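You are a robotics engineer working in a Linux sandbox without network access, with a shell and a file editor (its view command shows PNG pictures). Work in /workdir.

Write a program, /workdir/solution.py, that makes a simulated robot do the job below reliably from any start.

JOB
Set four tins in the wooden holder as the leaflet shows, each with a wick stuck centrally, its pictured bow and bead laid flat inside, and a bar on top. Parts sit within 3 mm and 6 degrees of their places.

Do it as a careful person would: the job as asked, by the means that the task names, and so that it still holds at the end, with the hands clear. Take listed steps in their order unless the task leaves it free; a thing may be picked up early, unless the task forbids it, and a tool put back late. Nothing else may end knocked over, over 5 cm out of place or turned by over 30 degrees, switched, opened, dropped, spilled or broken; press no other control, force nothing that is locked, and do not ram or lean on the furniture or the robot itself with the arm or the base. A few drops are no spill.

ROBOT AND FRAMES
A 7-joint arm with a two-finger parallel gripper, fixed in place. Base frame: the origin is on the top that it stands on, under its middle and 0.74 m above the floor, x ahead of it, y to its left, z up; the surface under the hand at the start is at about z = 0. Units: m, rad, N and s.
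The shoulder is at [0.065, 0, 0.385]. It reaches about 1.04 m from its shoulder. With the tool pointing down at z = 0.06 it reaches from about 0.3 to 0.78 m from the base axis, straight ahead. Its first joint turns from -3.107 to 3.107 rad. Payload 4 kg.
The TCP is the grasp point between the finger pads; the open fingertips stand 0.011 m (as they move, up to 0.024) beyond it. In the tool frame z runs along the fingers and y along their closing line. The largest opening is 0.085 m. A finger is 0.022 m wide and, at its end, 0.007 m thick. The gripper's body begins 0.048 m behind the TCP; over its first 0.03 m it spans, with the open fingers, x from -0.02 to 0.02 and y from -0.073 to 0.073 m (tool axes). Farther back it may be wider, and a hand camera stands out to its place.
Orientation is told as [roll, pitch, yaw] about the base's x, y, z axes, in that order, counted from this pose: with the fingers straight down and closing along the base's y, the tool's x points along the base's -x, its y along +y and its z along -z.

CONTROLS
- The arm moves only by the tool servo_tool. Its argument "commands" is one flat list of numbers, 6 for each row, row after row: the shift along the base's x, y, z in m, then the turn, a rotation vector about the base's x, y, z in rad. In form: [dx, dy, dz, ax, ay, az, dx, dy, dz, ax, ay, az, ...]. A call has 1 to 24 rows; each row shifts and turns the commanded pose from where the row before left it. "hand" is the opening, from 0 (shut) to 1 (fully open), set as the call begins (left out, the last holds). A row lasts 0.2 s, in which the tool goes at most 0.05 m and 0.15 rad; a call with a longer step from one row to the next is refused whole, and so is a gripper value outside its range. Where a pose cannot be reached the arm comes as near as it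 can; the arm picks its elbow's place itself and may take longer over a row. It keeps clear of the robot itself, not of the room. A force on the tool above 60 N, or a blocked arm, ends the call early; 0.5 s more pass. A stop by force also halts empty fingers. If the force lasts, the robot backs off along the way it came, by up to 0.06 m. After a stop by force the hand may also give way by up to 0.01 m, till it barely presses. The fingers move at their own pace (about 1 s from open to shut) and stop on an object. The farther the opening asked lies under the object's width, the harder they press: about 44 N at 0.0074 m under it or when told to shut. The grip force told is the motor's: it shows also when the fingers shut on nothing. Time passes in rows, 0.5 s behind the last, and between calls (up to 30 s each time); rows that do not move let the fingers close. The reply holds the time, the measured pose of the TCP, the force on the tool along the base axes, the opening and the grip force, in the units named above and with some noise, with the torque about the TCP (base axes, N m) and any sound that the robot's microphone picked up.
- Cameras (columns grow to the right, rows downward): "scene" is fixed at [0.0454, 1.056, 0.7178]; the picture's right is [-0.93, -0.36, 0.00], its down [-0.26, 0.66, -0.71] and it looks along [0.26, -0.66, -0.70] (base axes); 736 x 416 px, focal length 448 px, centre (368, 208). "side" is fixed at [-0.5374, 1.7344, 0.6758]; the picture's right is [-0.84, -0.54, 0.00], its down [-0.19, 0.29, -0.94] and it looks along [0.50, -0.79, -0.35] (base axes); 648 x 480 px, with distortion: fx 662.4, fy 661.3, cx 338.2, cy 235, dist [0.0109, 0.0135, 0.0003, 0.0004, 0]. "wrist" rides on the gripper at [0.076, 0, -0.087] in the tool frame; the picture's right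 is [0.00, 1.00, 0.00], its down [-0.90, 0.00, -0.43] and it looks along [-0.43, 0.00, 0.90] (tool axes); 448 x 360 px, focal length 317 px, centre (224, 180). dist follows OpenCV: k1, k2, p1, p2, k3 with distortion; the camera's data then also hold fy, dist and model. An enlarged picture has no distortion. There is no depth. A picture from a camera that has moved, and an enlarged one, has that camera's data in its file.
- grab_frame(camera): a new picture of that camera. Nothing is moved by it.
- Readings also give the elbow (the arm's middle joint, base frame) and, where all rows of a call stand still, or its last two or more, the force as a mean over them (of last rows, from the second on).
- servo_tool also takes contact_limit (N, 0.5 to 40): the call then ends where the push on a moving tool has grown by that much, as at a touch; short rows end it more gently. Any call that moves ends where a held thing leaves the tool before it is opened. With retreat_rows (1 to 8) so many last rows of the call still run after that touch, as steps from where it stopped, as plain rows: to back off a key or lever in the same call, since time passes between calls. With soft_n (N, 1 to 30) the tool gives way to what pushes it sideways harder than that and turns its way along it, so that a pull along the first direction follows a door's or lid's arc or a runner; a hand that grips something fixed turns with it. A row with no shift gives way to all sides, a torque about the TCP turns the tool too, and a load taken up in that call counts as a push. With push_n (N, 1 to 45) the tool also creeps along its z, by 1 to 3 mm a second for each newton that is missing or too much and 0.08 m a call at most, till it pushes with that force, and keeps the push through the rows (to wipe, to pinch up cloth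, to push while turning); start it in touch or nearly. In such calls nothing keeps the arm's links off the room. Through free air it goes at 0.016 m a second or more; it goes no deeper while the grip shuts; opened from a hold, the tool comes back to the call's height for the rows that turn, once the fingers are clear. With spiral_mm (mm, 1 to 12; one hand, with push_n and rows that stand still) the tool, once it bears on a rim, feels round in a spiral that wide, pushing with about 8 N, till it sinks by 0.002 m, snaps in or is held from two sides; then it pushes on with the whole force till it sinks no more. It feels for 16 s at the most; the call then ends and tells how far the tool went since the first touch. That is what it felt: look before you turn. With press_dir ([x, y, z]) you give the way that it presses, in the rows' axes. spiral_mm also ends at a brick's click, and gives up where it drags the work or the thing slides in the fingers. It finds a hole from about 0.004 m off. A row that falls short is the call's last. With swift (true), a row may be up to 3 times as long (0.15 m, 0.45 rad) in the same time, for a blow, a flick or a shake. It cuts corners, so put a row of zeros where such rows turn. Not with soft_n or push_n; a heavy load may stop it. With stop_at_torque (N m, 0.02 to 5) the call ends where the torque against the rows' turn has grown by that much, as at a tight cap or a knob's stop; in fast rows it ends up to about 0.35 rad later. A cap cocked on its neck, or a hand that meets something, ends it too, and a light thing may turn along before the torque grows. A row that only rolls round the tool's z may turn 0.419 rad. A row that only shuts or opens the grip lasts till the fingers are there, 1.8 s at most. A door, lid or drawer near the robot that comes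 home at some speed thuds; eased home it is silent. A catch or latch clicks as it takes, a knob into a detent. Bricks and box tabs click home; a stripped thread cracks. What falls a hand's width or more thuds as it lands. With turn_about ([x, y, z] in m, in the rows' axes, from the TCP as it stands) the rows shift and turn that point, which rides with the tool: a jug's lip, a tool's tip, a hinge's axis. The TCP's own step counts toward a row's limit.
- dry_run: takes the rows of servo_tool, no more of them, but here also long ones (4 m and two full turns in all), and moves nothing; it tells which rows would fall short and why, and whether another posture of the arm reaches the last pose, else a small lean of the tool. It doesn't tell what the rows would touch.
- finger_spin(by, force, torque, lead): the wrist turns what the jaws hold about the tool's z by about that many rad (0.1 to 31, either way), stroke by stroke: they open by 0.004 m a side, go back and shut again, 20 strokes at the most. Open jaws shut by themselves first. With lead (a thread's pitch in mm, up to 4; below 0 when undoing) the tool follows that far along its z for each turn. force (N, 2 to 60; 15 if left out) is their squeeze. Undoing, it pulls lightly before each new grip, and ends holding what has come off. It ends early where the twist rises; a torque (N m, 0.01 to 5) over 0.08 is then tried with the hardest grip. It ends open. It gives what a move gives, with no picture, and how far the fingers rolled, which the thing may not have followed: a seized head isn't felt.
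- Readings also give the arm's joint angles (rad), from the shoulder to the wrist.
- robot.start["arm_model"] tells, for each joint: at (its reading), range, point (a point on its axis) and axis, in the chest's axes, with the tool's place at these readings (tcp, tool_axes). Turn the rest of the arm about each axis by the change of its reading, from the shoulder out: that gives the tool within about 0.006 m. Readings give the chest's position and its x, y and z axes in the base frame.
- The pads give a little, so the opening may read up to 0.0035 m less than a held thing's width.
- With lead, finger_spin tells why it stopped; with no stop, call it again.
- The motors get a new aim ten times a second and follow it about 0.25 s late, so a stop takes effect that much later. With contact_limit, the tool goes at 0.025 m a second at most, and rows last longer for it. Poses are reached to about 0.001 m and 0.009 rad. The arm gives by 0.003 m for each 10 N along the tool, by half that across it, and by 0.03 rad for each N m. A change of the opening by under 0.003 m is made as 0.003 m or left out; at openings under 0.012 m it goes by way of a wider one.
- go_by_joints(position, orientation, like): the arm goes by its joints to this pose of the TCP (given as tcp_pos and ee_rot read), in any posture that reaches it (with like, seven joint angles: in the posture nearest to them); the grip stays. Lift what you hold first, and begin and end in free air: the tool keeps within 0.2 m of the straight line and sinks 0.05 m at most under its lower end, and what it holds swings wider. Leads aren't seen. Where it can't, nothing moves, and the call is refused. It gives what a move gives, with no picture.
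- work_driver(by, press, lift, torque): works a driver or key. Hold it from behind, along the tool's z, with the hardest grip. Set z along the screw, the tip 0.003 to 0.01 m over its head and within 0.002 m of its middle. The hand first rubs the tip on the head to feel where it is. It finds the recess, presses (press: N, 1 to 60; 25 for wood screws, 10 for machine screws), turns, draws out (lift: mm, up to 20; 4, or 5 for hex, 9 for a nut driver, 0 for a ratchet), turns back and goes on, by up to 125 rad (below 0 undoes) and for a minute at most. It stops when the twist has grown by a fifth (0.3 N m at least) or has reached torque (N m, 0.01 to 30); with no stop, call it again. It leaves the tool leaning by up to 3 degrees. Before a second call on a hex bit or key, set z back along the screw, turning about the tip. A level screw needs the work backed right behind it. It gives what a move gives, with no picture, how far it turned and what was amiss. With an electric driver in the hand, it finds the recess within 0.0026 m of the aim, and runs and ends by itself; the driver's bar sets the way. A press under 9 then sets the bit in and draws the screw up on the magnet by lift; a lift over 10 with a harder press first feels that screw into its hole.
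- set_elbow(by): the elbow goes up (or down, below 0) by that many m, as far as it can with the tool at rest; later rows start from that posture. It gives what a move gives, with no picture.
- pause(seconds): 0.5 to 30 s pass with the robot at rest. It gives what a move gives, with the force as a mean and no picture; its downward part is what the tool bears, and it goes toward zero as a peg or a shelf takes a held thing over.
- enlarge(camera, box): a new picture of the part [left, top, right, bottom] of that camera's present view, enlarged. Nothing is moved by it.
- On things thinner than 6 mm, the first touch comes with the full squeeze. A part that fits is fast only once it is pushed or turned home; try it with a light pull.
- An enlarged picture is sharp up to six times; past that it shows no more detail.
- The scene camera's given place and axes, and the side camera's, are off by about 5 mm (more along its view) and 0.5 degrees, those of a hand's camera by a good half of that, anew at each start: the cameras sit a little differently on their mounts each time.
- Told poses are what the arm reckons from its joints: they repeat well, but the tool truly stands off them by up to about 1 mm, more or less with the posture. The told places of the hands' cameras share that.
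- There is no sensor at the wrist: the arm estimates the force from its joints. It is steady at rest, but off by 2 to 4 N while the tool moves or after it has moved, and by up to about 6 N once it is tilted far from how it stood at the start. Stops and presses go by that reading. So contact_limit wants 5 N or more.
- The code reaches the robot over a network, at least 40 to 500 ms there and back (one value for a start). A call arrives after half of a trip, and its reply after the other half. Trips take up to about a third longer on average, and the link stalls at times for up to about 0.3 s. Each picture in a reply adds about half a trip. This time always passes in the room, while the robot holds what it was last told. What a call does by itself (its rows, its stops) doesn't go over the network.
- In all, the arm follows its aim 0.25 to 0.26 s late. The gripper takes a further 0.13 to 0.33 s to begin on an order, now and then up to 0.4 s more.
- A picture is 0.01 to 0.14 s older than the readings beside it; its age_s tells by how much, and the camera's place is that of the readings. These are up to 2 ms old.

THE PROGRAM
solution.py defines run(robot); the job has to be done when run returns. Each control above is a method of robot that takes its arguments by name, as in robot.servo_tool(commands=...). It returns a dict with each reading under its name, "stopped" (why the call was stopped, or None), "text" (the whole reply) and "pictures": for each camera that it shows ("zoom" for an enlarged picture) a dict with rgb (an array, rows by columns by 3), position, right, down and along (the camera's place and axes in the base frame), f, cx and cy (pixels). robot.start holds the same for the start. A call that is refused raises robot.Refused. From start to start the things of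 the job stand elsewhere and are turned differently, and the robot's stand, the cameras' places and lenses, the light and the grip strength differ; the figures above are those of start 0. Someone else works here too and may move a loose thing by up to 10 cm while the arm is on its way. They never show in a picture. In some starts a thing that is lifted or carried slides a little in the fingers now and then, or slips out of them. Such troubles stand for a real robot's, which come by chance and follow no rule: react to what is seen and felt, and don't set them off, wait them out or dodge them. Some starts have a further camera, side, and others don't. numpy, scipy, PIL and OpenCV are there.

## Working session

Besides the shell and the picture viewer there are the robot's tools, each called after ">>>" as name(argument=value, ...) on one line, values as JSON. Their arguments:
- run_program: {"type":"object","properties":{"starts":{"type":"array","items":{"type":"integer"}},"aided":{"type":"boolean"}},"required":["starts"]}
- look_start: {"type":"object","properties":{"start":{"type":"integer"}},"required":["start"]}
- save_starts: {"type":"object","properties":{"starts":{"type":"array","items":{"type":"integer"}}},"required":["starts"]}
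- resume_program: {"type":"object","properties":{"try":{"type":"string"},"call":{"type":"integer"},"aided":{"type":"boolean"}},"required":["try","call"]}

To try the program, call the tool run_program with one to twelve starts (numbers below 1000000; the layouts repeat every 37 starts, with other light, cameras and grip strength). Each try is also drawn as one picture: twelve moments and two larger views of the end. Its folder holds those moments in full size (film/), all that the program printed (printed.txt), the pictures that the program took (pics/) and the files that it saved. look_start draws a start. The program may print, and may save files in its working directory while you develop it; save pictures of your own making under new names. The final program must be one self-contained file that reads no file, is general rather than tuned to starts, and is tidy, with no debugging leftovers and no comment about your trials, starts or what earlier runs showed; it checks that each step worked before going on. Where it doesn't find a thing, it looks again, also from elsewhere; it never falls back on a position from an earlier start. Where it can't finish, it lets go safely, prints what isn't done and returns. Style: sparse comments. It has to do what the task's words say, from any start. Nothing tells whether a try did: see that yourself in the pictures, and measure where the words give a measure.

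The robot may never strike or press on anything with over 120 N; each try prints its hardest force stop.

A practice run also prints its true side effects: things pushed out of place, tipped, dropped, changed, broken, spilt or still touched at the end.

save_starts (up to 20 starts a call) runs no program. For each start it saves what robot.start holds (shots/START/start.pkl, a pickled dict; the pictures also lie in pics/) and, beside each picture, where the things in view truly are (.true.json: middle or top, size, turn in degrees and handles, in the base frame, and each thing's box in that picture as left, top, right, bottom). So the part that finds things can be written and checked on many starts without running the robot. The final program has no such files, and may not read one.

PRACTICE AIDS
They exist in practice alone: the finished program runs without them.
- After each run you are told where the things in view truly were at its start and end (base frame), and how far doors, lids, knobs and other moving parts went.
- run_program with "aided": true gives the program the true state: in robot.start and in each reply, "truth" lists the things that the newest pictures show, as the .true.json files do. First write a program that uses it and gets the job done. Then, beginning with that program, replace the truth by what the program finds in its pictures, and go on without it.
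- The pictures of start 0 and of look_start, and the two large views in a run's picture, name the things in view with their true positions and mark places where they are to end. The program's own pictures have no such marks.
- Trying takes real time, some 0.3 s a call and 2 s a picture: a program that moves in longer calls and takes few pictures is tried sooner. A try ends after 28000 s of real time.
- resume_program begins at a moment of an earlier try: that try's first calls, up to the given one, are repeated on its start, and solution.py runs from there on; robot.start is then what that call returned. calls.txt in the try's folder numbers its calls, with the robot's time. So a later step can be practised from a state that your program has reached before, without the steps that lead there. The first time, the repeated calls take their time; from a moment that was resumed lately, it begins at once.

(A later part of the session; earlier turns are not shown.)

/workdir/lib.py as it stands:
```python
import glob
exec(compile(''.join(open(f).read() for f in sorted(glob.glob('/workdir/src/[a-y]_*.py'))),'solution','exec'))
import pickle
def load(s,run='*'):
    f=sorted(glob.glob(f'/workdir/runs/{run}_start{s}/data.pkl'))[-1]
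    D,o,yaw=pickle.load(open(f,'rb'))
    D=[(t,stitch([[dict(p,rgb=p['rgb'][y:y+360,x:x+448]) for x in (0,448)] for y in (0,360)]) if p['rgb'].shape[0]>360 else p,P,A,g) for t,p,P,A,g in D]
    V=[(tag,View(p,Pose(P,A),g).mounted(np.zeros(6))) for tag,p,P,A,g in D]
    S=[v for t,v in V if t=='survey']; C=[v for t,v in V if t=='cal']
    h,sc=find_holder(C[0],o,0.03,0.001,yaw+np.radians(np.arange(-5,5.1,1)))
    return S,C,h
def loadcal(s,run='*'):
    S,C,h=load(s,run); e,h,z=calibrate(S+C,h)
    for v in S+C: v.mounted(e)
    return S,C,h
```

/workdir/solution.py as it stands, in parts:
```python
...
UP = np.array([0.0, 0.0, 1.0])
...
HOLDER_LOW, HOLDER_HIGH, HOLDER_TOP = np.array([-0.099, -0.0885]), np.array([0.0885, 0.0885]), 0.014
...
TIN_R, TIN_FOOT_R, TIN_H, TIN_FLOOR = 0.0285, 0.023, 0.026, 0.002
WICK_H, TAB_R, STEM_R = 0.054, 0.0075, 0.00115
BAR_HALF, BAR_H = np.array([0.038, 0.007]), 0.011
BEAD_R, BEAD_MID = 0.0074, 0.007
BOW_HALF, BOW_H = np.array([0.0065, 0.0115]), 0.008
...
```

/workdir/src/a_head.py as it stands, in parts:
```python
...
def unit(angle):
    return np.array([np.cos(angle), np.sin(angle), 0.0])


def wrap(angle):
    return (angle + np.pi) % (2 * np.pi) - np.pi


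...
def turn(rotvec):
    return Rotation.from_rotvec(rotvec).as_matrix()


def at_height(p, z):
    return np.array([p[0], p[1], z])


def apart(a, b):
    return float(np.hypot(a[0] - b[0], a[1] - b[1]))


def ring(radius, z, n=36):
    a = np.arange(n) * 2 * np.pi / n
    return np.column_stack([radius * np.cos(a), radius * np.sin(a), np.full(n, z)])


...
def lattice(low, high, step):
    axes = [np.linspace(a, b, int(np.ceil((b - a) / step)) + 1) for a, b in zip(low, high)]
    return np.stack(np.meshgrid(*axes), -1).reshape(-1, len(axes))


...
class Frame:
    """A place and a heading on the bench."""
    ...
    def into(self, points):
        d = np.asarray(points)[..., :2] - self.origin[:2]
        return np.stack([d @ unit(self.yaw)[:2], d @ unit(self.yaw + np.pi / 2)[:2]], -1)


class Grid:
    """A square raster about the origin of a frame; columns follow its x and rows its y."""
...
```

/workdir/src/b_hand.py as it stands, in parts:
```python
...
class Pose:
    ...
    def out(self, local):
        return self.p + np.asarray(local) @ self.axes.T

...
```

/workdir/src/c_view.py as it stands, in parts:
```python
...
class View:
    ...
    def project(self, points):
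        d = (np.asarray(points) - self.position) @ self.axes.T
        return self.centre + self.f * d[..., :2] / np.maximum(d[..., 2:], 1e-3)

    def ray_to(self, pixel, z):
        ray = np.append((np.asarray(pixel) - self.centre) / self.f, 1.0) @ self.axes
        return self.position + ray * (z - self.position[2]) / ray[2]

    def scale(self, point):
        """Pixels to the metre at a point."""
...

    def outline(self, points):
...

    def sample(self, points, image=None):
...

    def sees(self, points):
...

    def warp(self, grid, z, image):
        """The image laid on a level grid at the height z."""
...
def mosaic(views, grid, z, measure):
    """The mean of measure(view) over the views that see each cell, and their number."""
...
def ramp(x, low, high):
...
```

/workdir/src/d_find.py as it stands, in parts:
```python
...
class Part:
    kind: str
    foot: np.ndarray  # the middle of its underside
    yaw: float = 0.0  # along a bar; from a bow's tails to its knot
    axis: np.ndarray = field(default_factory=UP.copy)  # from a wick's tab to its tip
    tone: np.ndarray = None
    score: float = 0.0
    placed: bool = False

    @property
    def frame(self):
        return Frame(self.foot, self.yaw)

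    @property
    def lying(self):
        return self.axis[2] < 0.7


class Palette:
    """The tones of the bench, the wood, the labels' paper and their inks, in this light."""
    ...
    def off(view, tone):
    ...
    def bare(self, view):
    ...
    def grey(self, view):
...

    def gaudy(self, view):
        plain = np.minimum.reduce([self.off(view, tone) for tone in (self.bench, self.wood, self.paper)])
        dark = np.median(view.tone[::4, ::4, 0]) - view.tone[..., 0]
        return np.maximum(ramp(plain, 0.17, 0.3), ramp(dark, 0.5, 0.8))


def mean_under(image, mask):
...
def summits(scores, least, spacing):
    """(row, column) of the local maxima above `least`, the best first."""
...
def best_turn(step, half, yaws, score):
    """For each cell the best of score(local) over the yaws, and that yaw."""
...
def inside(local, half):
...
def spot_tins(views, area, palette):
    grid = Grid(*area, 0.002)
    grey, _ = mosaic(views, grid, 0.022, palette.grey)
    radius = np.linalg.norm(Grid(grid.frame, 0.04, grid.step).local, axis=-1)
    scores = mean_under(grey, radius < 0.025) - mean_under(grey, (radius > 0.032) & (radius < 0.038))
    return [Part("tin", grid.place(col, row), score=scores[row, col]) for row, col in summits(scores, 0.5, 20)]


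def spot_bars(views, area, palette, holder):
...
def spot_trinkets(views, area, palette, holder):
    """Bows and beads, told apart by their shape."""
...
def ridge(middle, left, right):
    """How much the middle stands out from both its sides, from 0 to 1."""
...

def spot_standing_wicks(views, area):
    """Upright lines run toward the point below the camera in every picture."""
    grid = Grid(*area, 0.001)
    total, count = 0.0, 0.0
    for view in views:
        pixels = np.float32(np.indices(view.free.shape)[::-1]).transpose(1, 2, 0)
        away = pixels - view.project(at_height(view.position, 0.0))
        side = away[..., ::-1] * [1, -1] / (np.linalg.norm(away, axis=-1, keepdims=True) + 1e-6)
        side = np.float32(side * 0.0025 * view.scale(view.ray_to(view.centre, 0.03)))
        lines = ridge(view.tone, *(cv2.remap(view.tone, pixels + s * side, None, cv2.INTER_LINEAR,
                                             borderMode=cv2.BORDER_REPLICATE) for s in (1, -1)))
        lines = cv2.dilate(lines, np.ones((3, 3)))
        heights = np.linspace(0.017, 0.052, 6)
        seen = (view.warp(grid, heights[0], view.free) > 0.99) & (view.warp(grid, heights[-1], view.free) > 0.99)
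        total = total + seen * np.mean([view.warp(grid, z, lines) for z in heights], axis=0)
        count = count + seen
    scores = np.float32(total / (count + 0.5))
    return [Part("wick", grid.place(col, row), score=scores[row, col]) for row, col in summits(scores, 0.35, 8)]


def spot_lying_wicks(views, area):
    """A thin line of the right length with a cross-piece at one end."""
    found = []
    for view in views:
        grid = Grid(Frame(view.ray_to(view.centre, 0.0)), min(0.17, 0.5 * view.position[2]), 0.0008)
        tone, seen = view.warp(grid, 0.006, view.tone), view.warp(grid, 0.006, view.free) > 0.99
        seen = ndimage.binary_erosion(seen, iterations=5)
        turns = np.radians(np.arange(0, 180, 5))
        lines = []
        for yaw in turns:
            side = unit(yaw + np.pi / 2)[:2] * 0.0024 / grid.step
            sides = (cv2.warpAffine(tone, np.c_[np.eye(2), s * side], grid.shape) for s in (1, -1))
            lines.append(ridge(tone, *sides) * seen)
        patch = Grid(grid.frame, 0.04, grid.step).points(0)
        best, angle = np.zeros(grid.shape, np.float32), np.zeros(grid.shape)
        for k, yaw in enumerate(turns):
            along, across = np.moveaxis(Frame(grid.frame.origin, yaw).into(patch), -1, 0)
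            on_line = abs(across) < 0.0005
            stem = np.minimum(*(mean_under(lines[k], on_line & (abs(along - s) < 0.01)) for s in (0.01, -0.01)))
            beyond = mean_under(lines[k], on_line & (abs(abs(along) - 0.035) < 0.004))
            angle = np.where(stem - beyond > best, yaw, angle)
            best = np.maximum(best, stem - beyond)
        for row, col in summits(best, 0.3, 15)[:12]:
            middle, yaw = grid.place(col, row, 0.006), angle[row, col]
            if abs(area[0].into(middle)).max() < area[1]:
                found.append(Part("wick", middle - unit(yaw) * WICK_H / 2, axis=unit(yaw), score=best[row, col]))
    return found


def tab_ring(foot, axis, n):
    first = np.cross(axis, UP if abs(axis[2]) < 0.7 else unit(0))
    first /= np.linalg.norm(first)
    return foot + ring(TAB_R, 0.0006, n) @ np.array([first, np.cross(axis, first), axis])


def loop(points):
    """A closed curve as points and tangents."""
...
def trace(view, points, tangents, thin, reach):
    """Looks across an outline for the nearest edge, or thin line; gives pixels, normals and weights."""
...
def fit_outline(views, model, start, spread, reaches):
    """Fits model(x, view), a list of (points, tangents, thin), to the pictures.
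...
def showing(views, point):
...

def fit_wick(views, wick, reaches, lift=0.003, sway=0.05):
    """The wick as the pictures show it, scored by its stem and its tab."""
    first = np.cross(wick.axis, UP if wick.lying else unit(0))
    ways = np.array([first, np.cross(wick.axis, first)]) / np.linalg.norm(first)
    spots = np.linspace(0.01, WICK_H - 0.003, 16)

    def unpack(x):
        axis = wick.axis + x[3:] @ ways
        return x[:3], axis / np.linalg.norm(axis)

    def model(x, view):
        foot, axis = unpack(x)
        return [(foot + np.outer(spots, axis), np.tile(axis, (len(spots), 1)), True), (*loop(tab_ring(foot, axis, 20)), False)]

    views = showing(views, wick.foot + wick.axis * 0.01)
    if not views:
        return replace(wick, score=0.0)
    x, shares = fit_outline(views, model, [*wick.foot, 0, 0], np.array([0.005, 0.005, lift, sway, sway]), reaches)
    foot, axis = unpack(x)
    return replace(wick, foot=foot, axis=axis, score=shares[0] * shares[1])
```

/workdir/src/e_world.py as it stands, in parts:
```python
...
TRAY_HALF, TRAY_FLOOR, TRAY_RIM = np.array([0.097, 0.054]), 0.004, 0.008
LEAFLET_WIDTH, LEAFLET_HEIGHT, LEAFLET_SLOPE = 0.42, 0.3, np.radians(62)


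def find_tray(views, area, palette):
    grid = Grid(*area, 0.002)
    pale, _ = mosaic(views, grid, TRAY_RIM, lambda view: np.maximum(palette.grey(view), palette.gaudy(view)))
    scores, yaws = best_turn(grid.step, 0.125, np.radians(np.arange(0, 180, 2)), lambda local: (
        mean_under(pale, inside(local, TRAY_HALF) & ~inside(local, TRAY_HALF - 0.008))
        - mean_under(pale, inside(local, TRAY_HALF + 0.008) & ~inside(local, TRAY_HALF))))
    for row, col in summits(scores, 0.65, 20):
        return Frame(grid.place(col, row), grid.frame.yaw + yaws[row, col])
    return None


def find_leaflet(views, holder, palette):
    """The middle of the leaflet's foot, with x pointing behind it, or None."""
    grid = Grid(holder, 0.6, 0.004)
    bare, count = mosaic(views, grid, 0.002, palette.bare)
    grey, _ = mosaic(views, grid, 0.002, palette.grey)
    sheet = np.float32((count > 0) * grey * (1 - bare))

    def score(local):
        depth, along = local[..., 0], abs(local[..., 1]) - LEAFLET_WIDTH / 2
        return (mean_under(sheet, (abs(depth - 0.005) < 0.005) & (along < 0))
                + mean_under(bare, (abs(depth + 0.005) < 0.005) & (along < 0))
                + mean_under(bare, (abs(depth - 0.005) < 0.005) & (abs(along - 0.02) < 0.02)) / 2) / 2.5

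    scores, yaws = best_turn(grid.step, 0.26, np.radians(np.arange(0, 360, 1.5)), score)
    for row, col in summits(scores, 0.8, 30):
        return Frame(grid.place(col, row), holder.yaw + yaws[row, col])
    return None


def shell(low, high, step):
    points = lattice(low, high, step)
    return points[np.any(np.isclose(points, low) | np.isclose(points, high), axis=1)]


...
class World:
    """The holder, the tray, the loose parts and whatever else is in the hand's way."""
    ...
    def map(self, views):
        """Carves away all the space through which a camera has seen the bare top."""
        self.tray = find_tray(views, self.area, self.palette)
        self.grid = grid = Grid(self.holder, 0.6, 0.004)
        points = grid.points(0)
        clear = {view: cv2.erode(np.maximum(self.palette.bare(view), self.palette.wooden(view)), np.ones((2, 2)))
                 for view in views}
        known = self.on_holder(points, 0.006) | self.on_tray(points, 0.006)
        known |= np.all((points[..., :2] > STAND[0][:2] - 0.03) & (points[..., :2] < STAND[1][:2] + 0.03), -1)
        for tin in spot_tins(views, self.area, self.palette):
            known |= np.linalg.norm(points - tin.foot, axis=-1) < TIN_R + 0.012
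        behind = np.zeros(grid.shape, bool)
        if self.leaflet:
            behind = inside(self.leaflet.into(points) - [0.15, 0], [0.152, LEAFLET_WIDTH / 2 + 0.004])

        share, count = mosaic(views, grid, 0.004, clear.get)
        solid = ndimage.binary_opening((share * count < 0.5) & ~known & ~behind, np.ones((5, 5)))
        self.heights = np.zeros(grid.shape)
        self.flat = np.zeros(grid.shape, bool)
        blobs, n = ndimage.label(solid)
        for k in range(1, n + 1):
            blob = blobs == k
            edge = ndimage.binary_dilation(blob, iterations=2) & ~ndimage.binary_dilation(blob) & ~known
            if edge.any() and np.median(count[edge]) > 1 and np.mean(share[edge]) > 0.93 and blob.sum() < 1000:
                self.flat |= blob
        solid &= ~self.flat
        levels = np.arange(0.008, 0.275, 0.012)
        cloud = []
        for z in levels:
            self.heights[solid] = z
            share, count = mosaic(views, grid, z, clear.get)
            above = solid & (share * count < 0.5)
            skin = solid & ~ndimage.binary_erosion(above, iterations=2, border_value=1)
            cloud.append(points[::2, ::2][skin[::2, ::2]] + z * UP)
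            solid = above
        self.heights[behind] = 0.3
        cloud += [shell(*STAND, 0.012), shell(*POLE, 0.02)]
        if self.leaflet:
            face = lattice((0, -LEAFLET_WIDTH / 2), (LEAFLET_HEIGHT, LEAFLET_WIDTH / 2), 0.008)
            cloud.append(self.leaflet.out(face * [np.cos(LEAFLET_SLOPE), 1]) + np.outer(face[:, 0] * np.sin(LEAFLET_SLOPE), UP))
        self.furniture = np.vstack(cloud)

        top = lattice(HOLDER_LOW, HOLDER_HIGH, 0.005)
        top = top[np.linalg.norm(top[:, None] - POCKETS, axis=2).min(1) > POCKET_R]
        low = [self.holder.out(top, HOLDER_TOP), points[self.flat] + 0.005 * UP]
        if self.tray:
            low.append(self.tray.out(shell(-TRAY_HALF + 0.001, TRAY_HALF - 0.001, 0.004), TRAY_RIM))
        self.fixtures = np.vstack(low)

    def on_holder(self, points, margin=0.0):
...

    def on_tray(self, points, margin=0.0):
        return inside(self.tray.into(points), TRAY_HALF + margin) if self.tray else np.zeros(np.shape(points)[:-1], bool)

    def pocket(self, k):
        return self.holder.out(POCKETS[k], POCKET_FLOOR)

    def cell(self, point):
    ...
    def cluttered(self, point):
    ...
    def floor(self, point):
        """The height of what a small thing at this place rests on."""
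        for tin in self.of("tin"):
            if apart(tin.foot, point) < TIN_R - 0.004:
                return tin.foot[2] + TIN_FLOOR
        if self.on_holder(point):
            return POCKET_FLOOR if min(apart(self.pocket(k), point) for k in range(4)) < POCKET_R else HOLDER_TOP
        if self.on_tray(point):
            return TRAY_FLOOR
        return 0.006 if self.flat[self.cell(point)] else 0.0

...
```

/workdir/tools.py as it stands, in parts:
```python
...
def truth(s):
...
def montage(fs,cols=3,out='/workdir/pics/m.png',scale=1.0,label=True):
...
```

View /workdir/pics/m.png

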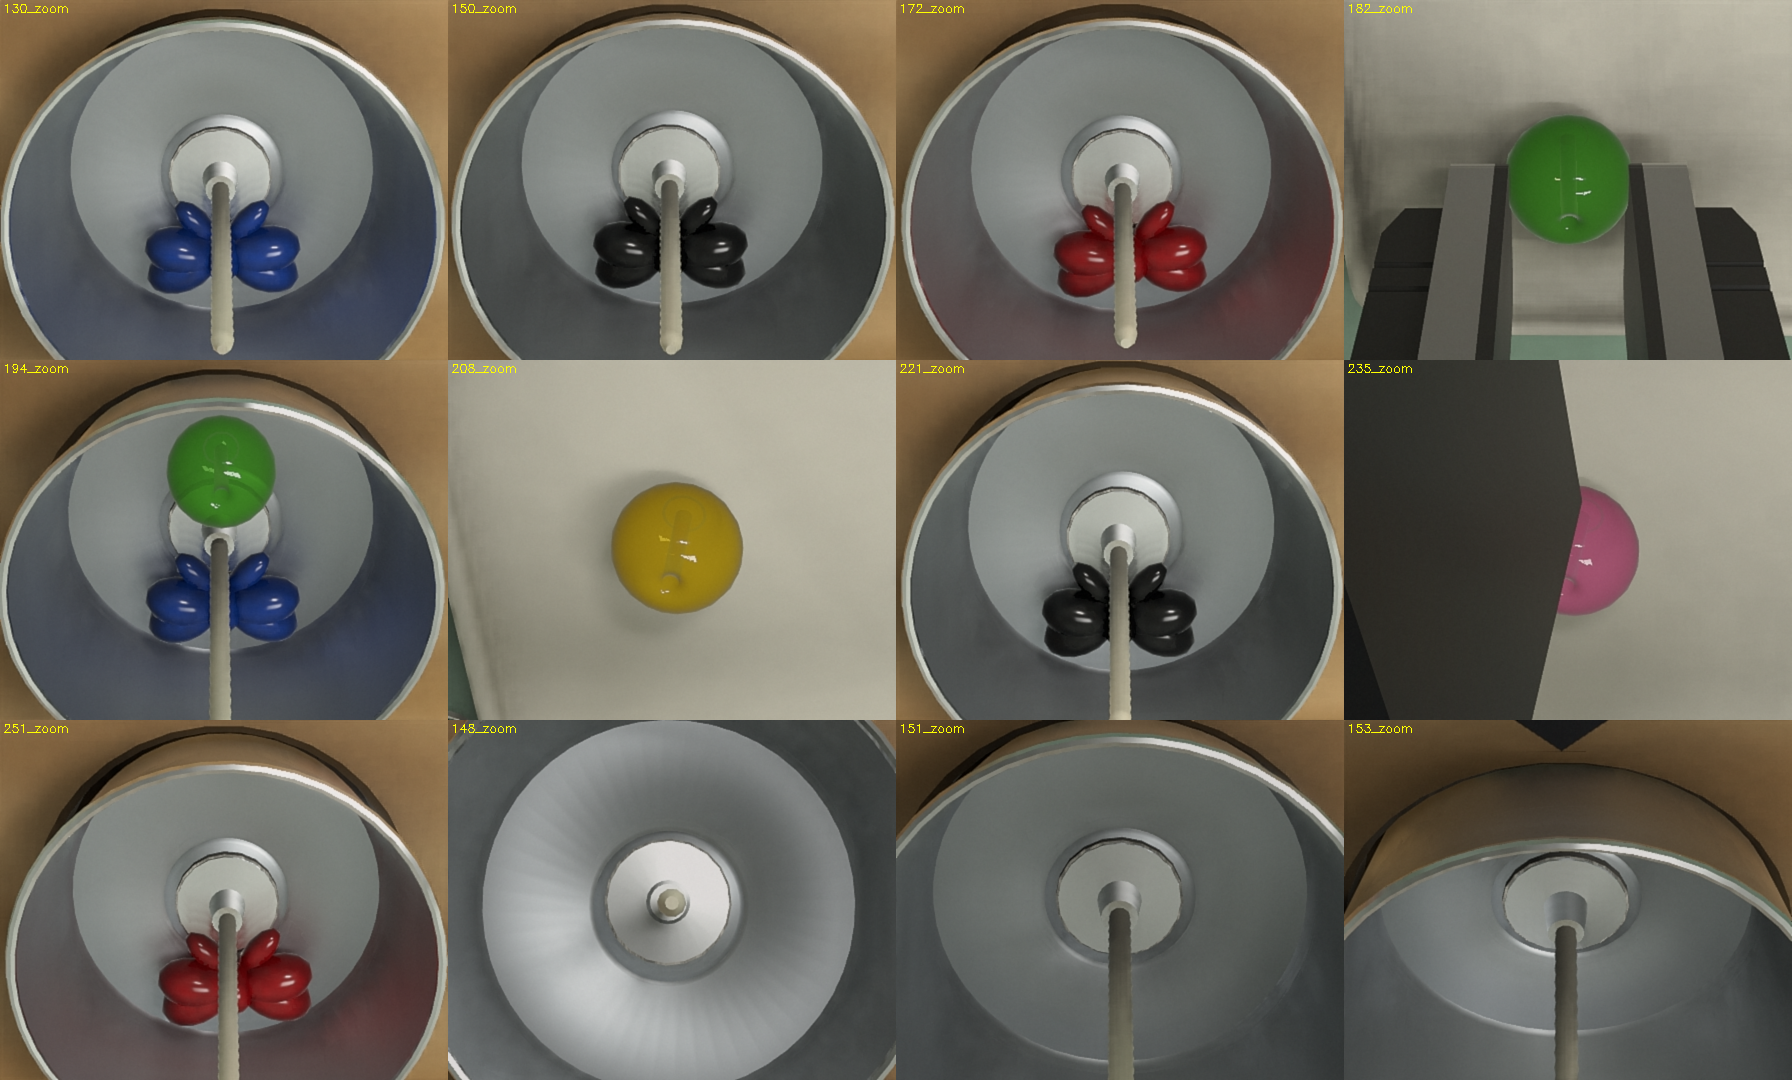

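```bash
cd /workdir; python - <<'E'
s=open('src/d_find.py').read()
s=s.replace('''    grey, _ = mosaic(views, grid, 0.022, palette.grey)
''','''    grey, count = mosaic(views, grid, 0.022, palette.grey)
    grey[count == 0] = 1
''')
s=s.replace('''    def gaudy(self, view):''','''    def creamy(self, view):
        return ramp(self.off(view, self.paper + [0, -0.01, -0.1]), 0.3, 0.15)

    def gaudy(self, view):''')
a=s.index('def spot_standing_wicks'); b=s.index('def spot_lying_wicks')
s=s[:a]+'''def spot_standing_wicks(views, area, palette):
    """An upright line runs toward the point below the camera in every picture."""
    grid = Grid(*area, 0.001)
    total, count = 0.0, 0.0
    for view in views:
        pixels = np.float32(np.indices(view.free.shape)[::-1]).transpose(1, 2, 0)
        away = pixels - view.project(at_height(view.position, 0.0))
        side = away[..., ::-1] * [1, -1] / (np.linalg.norm(away, axis=-1, keepdims=True) + 1e-6)
        side = np.float32(side * 0.0025 * view.scale(view.ray_to(view.centre, 0.03)))
        sides = (cv2.remap(view.tone, np.float32(pixels + s * side), None, cv2.INTER_LINEAR,
                           borderMode=cv2.BORDER_REPLICATE) for s in (1, -1))
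        lines = cv2.dilate(ridge(view.tone, *sides) * palette.creamy(view), np.ones((3, 3)))
        heights = np.linspace(0.017, 0.052, 6)
        seen = (view.warp(grid, heights[0], view.free) > 0.99) & (view.warp(grid, heights[-1], view.free) > 0.99)
        total = total + seen * np.mean([view.warp(grid, z, lines) for z in heights], axis=0) ** 2
        count = count + seen
    scores = np.float32(total / (count + 0.5))
    return [Part("wick", grid.place(col, row), score=scores[row, col]) for row, col in summits(scores, 0.2, 5)]


'''+s[b:]
a=s.index('def spot_lying_wicks'); b=s.index('def tab_ring')
s=s[:a]+'''def spot_lying_wicks(views, area, palette):
    """Thin, level lines of about a wick's length; either end may be the tab."""
    found = []
    for view in views:
        grid = Grid(Frame(view.ray_to(view.centre, 0.0)), 0.16, 0.0008)
        tone = view.warp(grid, 0.006, view.tone)
        gate = ndimage.binary_erosion(view.warp(grid, 0.006, view.free) > 0.99, iterations=5)
        gate = gate * view.warp(grid, 0.006, palette.creamy(view))
        patch = Grid(grid.frame, 0.04, grid.step).points(0)
        best, angle = np.zeros(grid.shape, np.float32), np.zeros(grid.shape)
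        for yaw in np.radians(np.arange(0, 180, 6)):
            side = unit(yaw + np.pi / 2)[:2] * 0.0024 / grid.step
            lines = ridge(tone, *(cv2.warpAffine(tone, np.c_[np.eye(2), s * side], grid.shape) for s in (1, -1))) * gate
            along, across = np.moveaxis(Frame(grid.frame.origin, yaw).into(patch), -1, 0)
            scores = (mean_under(lines, (abs(across) < 0.0005) & (abs(along) < 0.021))
                      - 1.5 * mean_under(lines, (abs(across) < 0.0005) & (abs(abs(along) - 0.036) < 0.004)))
            angle = np.where(scores > best, yaw, angle)
            best = np.maximum(best, scores)
        for row, col in summits(best, 0.4, 15):
            middle, axis = grid.place(col, row, 0.006), unit(angle[row, col])
            if abs(area[0].into(middle)).max() < area[1]:
                found.append(Part("wick", middle - axis * WICK_H / 2, axis=axis, score=best[row, col]))
    return found


'''+s[b:]
s=s.replace('''    @property
    def lying(self):''','''    @property
    def middle(self):
        return self.foot + self.axis * {"tin": TIN_H, "wick": WICK_H, "bar": BAR_H, "bow": BOW_H, "bead": 2 * BEAD_MID}[self.kind] / 2

    @property
    def lying(self):''')
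a=s.index('def fit_wick')
s=s[:a]+'''def tipped(axis, by):
    """The axis tipped by two small angles."""
    first = np.cross(axis, UP if abs(axis[2]) < 0.7 else unit(0))
    axis = axis + np.asarray(by) @ np.array([first, np.cross(axis, first)]) / np.linalg.norm(first)
    return axis / np.linalg.norm(axis)


def stem_line(foot, axis, spots):
    return foot + np.outer(spots, axis), np.tile(axis, (len(spots), 1)), True


def fit_wick(views, wick, reaches=(0.003, 0.0015, 0.001), lift=0.003, sway=0.03):
    """The wick as the pictures show it, scored by its stem and its tab."""
    def model(x, view):
        axis = tipped(wick.axis, x[3:])
        return [stem_line(x[:3], axis, np.linspace(0.01, WICK_H - 0.003, 16)), (*loop(tab_ring(x[:3], axis, 24)), False)]

    views = showing(views, wick.foot + wick.axis * 0.01)
    if not views:
        return replace(wick, score=0.0)
    x, shares = fit_outline(views, model, [*wick.foot, 0, 0], np.array([0.005, 0.005, lift, sway, sway]), reaches)
    return replace(wick, foot=x[:3], axis=tipped(wick.axis, x[3:]), score=shares[0] * shares[1])


def fit_lying_wick(views, wick):
    """Fits the stem, then looks along its line for the tab and the tip."""
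    views = showing(views, wick.middle)
    if not views:
        return replace(wick, score=0.0)
    x, shares = fit_outline(views, lambda x, view: [stem_line(x[:3], tipped(wick.axis, x[3:]), np.linspace(-0.016, 0.016, 14))],
                            [*wick.middle, 0, 0], np.array([0.005, 0.005, 0.003, 0.1, 0.1]), (0.004, 0.002, 0.001))
    middle, axis = x[:3], tipped(wick.axis, x[3:])
    if shares[0] < 0.6 or not 0 < middle[2] < 0.025:
        return replace(wick, score=0.0)
    spots = np.arange(-55, 56) * 0.001
    across = np.cross(axis, UP)

    def borne_out(points, tangents, thin):
        points = (middle + points + spots[:, None, None] * axis).reshape(-1, 3)
        weights = np.array([trace(view, points, np.tile(tangents, (len(spots), 1)), thin, 0.0008)[2] for view in views])
        weights = weights.reshape(len(views), len(spots), -1)
        return np.nansum(weights, (0, 2)) / np.maximum(np.isfinite(weights).sum((0, 2)), 1)

    stem = borne_out(np.zeros((1, 3)), axis[None], True)
    tab = borne_out(*loop(tab_ring(np.zeros(3), axis, 16)), False)
    beside = borne_out(np.outer([-0.013, -0.011, 0.011, 0.013], across), np.tile(across, (4, 1)), False)
    options = []
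    for way in (1, -1):
        for k in range(11, 44):
            line_from_tab, at = stem[::way][k:], k if way > 0 else -1 - k
            score = (line_from_tab[10:51].mean() * tab[at] * (1 - 0.6 * beside[at])
                     * (1 - 0.8 * line_from_tab[57:65].mean()) * (1 - 0.8 * stem[::way][k - 11:k - 4].mean()))
            options.append((score, spots[at], way))
    score, spot, way = max(options)
    found = fit_wick(views, replace(wick, foot=middle + spot * axis, axis=way * axis), (0.0015, 0.001), 0.002, 0.05)
    return replace(found, score=score)


def fit_tin(views, tin, reaches=(0.005, 0.0025, 0.001)):
    def model(x, view):
        return [(*loop(at_height(x, tin.foot[2]) + ring(TIN_R - 0.0006, TIN_H - 0.0005, 60)), True)]

    x, shares = fit_outline(views, model, tin.foot[:2], np.array([0.01, 0.01]), reaches)
    return replace(tin, foot=at_height(x, tin.foot[2]), score=shares[0])


def fit_bar(views, bar, reaches=(0.0035, 0.002, 0.001)):
    """Fits the edges of a bar's top and its hole."""
    def model(x, view):
        frame, top = Frame(x, x[2]), bar.foot[2] + BAR_H
        sides = frame.out(list(itertools.product(np.linspace(-0.034, 0.034, 16), (-BAR_HALF[1], BAR_HALF[1]))), top)
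        ends = frame.out(list(itertools.product((-BAR_HALF[0], BAR_HALF[0]), (-0.004, 0, 0.004))), top)
        return [(sides, np.tile(unit(x[2]), (len(sides), 1)), False), (*loop(frame.out([0, 0], top) + ring(0.003, 0, 20)), False),
                (ends, np.tile(unit(x[2] + np.pi / 2), (len(ends), 1)), False)]

    x, shares = fit_outline(views, model, [*bar.foot[:2], bar.yaw], np.array([0.01, 0.01, 0.2]), reaches)
    return replace(bar, foot=at_height(x, bar.foot[2]), yaw=x[2], score=min(shares[:2]))


# Ellipsoids: middle (x, y, z), half-lengths, and turn about z. A bow's x runs from its tails to its knot.
BOW_LOBES = np.array([[0.0013, 0, 0.004, 0.0028, 0.0028, 0.0035, 0]] + [
    [x, side * y, z, a, b, c, side * twist] for side in (1, -1) for x, y, z, a, b, c, twist in (
        (-0.0005, 0.0063, 0.004, 0.0032, 0.0052, 0.004, 0.25),
        (0.0031, 0.0063, 0.004, 0.0032, 0.0052, 0.004, -0.25),
        (-0.0037, 0.004, 0.003, 0.0018, 0.0035, 0.002, 0.8))])
BEAD_LOBES = np.array([[0, 0, BEAD_MID, BEAD_R, BEAD_R, BEAD_R - 0.0002, 0]])


def cover(lobes, place, eye, rays):
    """How far each ray lies inside the shape, from 0 to 1."""
    frame, depth = Frame(place, place[3]), -np.ones(len(rays))
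    for lobe in lobes:
        squash = turn(-UP * (frame.yaw + lobe[6])) / lobe[3:6, None]
        start, ways = squash @ (eye - frame.out(lobe[:2], place[2] + lobe[2])), rays @ squash.T
        miss = np.sqrt(np.maximum(start @ start - (ways @ start) ** 2 / (ways ** 2).sum(1), 0))
        depth = np.maximum(depth, (1 - miss) * lobe[3:6].mean())
    return 0.5 + 0.5 * np.tanh(depth / 0.0004)


def fit_trinket(views, part, palette, hidden=(), lift=0.0):
    """Fits the silhouette of a bow or a bead; `hidden` are wicks that may stand before it."""
    lobes, sights = BOW_LOBES if part.kind == "bow" else BEAD_LOBES, []
    for view in showing(views, part.middle) or views[-1:]:
        points = Grid(Frame(part.foot), 0.018, 0.0005).points(part.middle[2])
        tone, seen = view.sample(points, view.tone), view.sees(points)
        for wick in hidden:
            stem = view.outline(np.vstack([wick.foot + s * wick.axis + ring(0.002, 0, 8) for s in (0.004, WICK_H)]))
            seen &= view.sample(points, stem) < 0.01
        if seen.sum() < 300:
            continue
        vivid = np.linalg.norm((part.tone - palette.paper)[1:])
        alike = ramp(np.linalg.norm((tone - part.tone)[..., 1:], axis=-1) / max(vivid, 0.5), 0.55, 0.35)
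        if vivid < 0.3:
            alike = alike * ramp(tone[..., 0] - np.percentile(tone[seen][:, 0], 5), 0.65, 0.4)
            alike = alike * (np.percentile(tone[seen][:, 0], 5) < np.percentile(tone[seen][:, 0], 70) - 0.5)
        alike = np.maximum(alike, ndimage.binary_fill_holes(alike > 0.5) & (alike <= 0.5))
        sights.append((view.position, (points - view.position)[seen], alike[seen]))
    if not sights or not any(alike.any() for *_, alike in sights):
        return replace(part, score=0.0)

    def place(x):
        return np.array([x[0], x[1], part.foot[2] + lift * x[2], x[3]])

    def misses(x):
        return np.concatenate([cover(lobes, place(x), eye, rays) - alike for eye, rays, alike in sights] + [x[2:3]])

    turns = (0, np.pi) if part.kind == "bow" else (0,)
    fit = min((least_squares(misses, [*part.foot[:2], 0, part.yaw + a], x_scale=[0.001, 0.001, 1, 0.1],
                             diff_step=1e-5, max_nfev=25) for a in turns), key=lambda fit: fit.cost)
    shape = np.concatenate([cover(lobes, place(fit.x), eye, rays) for eye, rays, _ in sights])
    alike = np.concatenate([alike for *_, alike in sights])
    score = np.minimum(shape, alike).sum() / np.maximum(shape, alike).sum()
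    return replace(part, foot=place(fit.x)[:3], yaw=wrap(fit.x[3]), score=score)


'''
s=s.replace("x_scale=[0.001, 0.001, 1, 0.1],\n                             diff_step=1e-5, max_nfev=25)","x_scale=[0.001, 0.001, 1, 0.1],\n                             max_nfev=25)")
open('src/d_find.py','w').write(s)

s=open('src/e_world.py').read()
a=s.index('def find_tray'); b=s.index('def find_leaflet')
s=s[:a]+'''def find_slab(views, area, palette, half):
    """A pale-edged, flat rectangle of the given size, or None."""
    grid = Grid(*area, 0.0025)
    edge, count = mosaic(views, grid, 0.007, palette.grey)
    taken, _ = mosaic(views, grid, 0.007, lambda view: 1 - palette.bare(view))
    taken[count == 0] = 0.5
    scores, yaws = best_turn(grid.step, 0.125, np.radians(np.arange(0, 180, 2)), lambda local: (
        mean_under(edge, inside(local, half) & ~inside(local, half - 0.004)) / 3
        + mean_under(taken, inside(local, half)) * 2 / 3
        - mean_under(taken, inside(local, half + 0.008) & ~inside(local, half + 0.001))))
    for row, col in summits(scores, 0.65, 20):
        return Frame(grid.place(col, row), grid.frame.yaw + yaws[row, col])
    return None


'''+s[b:]
s=s.replace("LEAFLET_WIDTH, LEAFLET_HEIGHT,","CARD_HALF, CARD_TOP = np.array([0.092, 0.0225]), 0.006\nLEAFLET_WIDTH, LEAFLET_HEIGHT,")
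s=s.replace("        self.tray = find_tray(views, self.area, self.palette)\n","        self.tray, self.card = (find_slab(views, self.area, self.palette, half) for half in (TRAY_HALF, CARD_HALF))\n")
s=s.replace("known = self.on_holder(points, 0.006) | self.on_tray(points, 0.006)","known = self.on_holder(points, 0.006) | lies_on(self.tray, TRAY_HALF + 0.006, points)\n        known |= lies_on(self.card, CARD_HALF + 0.006, points)")
a=s.index("        self.flat = np.zeros"); b=s.index("        levels = np")
s=s[:a]+'''        blobs, _ = ndimage.label(solid)
        big = np.bincount(blobs.ravel())[blobs] * grid.step ** 2 > 0.005
'''+s[b:]
s=s.replace("above = solid & (share * count < 0.5)","above = solid & (share * count < 0.5) & (big | (z < 0.04))")
s=s.replace("low = [self.holder.out(top, HOLDER_TOP), points[self.flat] + 0.005 * UP]","low = [self.holder.out(top, HOLDER_TOP)]\n        if self.card:\n            low.append(self.card.out(lattice(-CARD_HALF, CARD_HALF, 0.005), CARD_TOP))")
a=s.index("    def on_tray"); b=s.index("    def pocket")
s=s[:a]+s[b:]
s=s.replace('''        if self.on_tray(point):
            return TRAY_FLOOR
        return 0.006 if self.flat[self.cell(point)] else 0.0''','''        if lies_on(self.tray, TRAY_HALF, point):
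            return TRAY_FLOOR
        return CARD_TOP if lies_on(self.card, CARD_HALF, point) else 0.0''')
s=s.replace("def shell(",'''def lies_on(frame, half, points):
    return inside(frame.into(points), half) if frame else np.zeros(np.shape(points)[:-1], bool)


def shell(''')
open('src/e_world.py','w').write(s)
E
cat > /tmp/a.py <<'E'
from tools import *
from lib import *
import time
np.set_printoptions(suppress=True,linewidth=200,precision=3)
ims=[]
for s in (7,16,15,18):
    S,C,h=loadcal(s); T=truth(s); t=time.time(); W=World(S,h); print('==',s,round(time.time()-t),h.into(W.card.origin),h.into(W.tray.origin))
    im=cv2.applyColorMap((np.sqrt(W.heights/0.3)*255).astype(np.uint8),cv2.COLORMAP_JET)
    def near(p,key):
        c=min(T,key=lambda t:apart(t['centre'],p)+(key not in t['name'])); return round(apart(c['centre'],p)*1000,1)
    F=[p for p in spot_standing_wicks(S,W.area,W.palette) if not W.cluttered(p.foot)]
    t=time.time(); G=[]
    for i,p in enumerate(F[:150]):
        p.foot[2]=W.floor(p.foot); q=fit_wick(S,p); G.append((round(q.score,2),i,near(q.middle,'tabbed')))
    print(len(F),round(time.time()-t,1),sorted(G)[::-1][:8])
    t=time.time()
    F=[p for p in spot_lying_wicks(S,W.area,W.palette) if not W.cluttered(p.middle)]
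    t1=time.time(); G=[]
    for p in F:
        q=fit_lying_wick(S,p); G.append((round(q.score,2),round(float(p.score),2),near(q.middle,'tabbed'),round(q.foot[2]*1000,1),h.into(q.foot).round(2).tolist()))
    print(len(F),round(t1-t,1),round(time.time()-t1,1),sorted(G)[::-1][:8])
    print('tin',[(round(q.score,2),near(q.foot,'tin')) for q in [fit_tin(showing(S,p.middle),p) for p in spot_tins(S,W.area,W.palette)]])
    print('bar',[(round(q.score,2),near(q.foot,'bar')) for q in [fit_bar(showing(S,p.middle),p) for p in spot_bars(S,W.area,W.palette,h)]])
    t=time.time()
    print('tr',[(q.kind,round(q.score,2),near(q.foot,q.kind),round(np.degrees(wrap(q.yaw-h.yaw)))) for q in [fit_trinket(S,replace(p,foot=at_height(p.foot,W.floor(p.foot))),W.palette) for p in spot_trinkets(S,W.area,W.palette,h)]],time.time()-t)
    ims.append(im[::-1])
montage(ims,4,scale=1.0)
E
python - < /tmp/a.py | sed 's/np.float64//g' | tr -d '()'
```

```text
== 7 8 [-0.005 -0.27 ] [-0.005 -0.172]
495 3.0 [0.98, 1, 0.4, 0.96, 0, 0.9, 0.94, 2, 49.6, 0.23, 100, 34.6, 0.23, 71, 65.8, 0.23, 5, 100.3, 0.22, 70, 494.5, 0.21, 36, 48.5]
316 6.3 7.9 [0.75, 0.6, 0.6, 7.2, [-0.06, -0.24], 0.73, 0.85, 0.6, 7.2, [-0.06, -0.24], 0.73, 0.62, 0.6, 7.1, [-0.06, -0.24], 0.4, 0.46, 44.4, 5.6, [-0.1, -0.25], 0.38, 0.77, 43.0, 5.4, [-0.1, -0.29], 0.36, 0.88, 43.0, 5.6, [-0.1, -0.29], 0.36, 0.75, 58.9, 5.0, [0.09, -0.29], 0.35, 0.88, 60.1, 5.2, [0.09, -0.3]]
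tin [0.55, 2.0, 0.51, 1.5, 0.53, 0.8, 0.57, 1.5]
bar [1.0, 179.0, 1.0, 0.2, 0.98, 1.0, 0.99, 0.3, 0.09, 147.1, 0.01, 268.7]
tr ['bow', 0.08, 314.5, -111, 'bead', 0.86, 0.4, 176, 'bead', 0.79, 0.5, -83, 'bead', 0.82, 41.3, -99, 'bead', 0.82, 0.6, -94, 'bow', 0.83, 0.3, -15, 'bow', 0.81, 41.6, 20, 'bow', 0.78, 0.1, 9, 'bow', 0.83, 0.6, 0] 7.181533098220825
== 16 7 [-0.005 -0.27 ] [-0.005 -0.172]
318 3.3 [0.96, 1, 1.4, 0.9, 0, 2.1, 0.77, 2, 180.2, 0.74, 4, 1.4, 0.36, 3, 177.4, 0.28, 21, 173.4, 0.23, 33, 162.5, 0.2, 77, 114.4]
322 5.3 6.9 [0.37, 0.78, 28.3, 4.9, [0.09, -0.31], 0.37, 0.76, 28.3, 4.9, [0.09, -0.31], 0.36, 0.82, 29.2, 5.1, [0.09, -0.31], 0.27, 0.63, 188.9, 6.2, [-0.1, -0.29], 0.26, 0.91, 217.9, 4.3, [-0.1, -0.22], 0.25, 0.92, 219.9, 4.7, [-0.1, -0.13], 0.23, 0.65, 136.9, 3.3, [0.0, 0.07], 0.23, 0.51, 39.2, 4.9, [0.09, -0.3]]
tin [0.5, 1.8, 0.52, 1.6, 0.47, 0.9, 0.51, 0.9]
bar [0.97, 1.6, 0.84, 1.2, 1.0, 2.1, 0.95, 228.3, 0.09, 291.1, 0.0, 432.6, 0.0, 508.9, 0.09, 305.7, 0.0, 378.2, 0.03, 528.6]
tr ['bow', 0.07, 332.1, 62, 'bead', 0.83, 1.5, -148, 'bead', 0.78, 1.2, 37, 'bead', 0.79, 41.1, -18, 'bead', 0.81, 1.7, -143, 'bow', 0.79, 1.2, -15, 'bow', 0.79, 41.9, 20, 'bow', 0.82, 1.2, 0, 'bow', 0.72, 1.8, 10] 6.600848436355591
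== 15 8 [-0.005 -0.27 ] [-0.005 -0.173]
577 3.1 [0.98, 0, 58.3, 0.93, 1, 0.1, 0.91, 2, 0.2, 0.39, 3, 7.2, 0.33, 100, 46.3, 0.3, 25, 383.6, 0.28, 58, 38.9, 0.27, 33, 277.5]
349 6.0 8.4 [0.71, 0.81, 1.0, 9.5, [-0.05, -0.24], 0.59, 0.51, 2.0, 2.9, [-0.04, -0.24], 0.55, 0.72, 2.3, 3.2, [-0.04, -0.24], 0.51, 0.91, 2.0, 5.1, [-0.04, -0.24], 0.51, 0.76, 2.0, 5.1, [-0.04, -0.24], 0.49, 0.87, 1.6, 4.9, [-0.04, -0.24], 0.46, 0.62, 1.3, 3.4, [-0.04, -0.24], 0.35, 0.52, 146.5, 4.3, [0.09, -0.3]]Traceback (most recent call last):
  File "<stdin>", line 22, in <module>
  File "solution", line 776, in fit_tin
  File "solution", line 689, in fit_outline
ValueError: need at least one array to concatenate
```

```bash
cd /workdir; cat > /tmp/a.py <<'E'
from tools import *
from lib import *
np.set_printoptions(suppress=True,linewidth=200,precision=2)
ims=[]
S,C,h=loadcal(7); pal=Palette(S,h)
P=spot_tins(S,(h,0.42),pal)
for p in P[:2]:
  for v in showing(S,p.middle)[:3]:
    g=Grid(Frame(p.foot),0.036,0.0002); im=v.warp(g,0.026,v.rgb).clip(0,255).astype(np.uint8)[:,:,::-1].copy()
    for q in ring(0.0285,0,24): cv2.circle(im,tuple((g.cell(p.foot+q)).round().astype(int).tolist()),1,(0,0,255),-1)
    ims.append(im)
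montage(ims,3)
E
python - < /tmp/a.py
```

```text
(no output)
```

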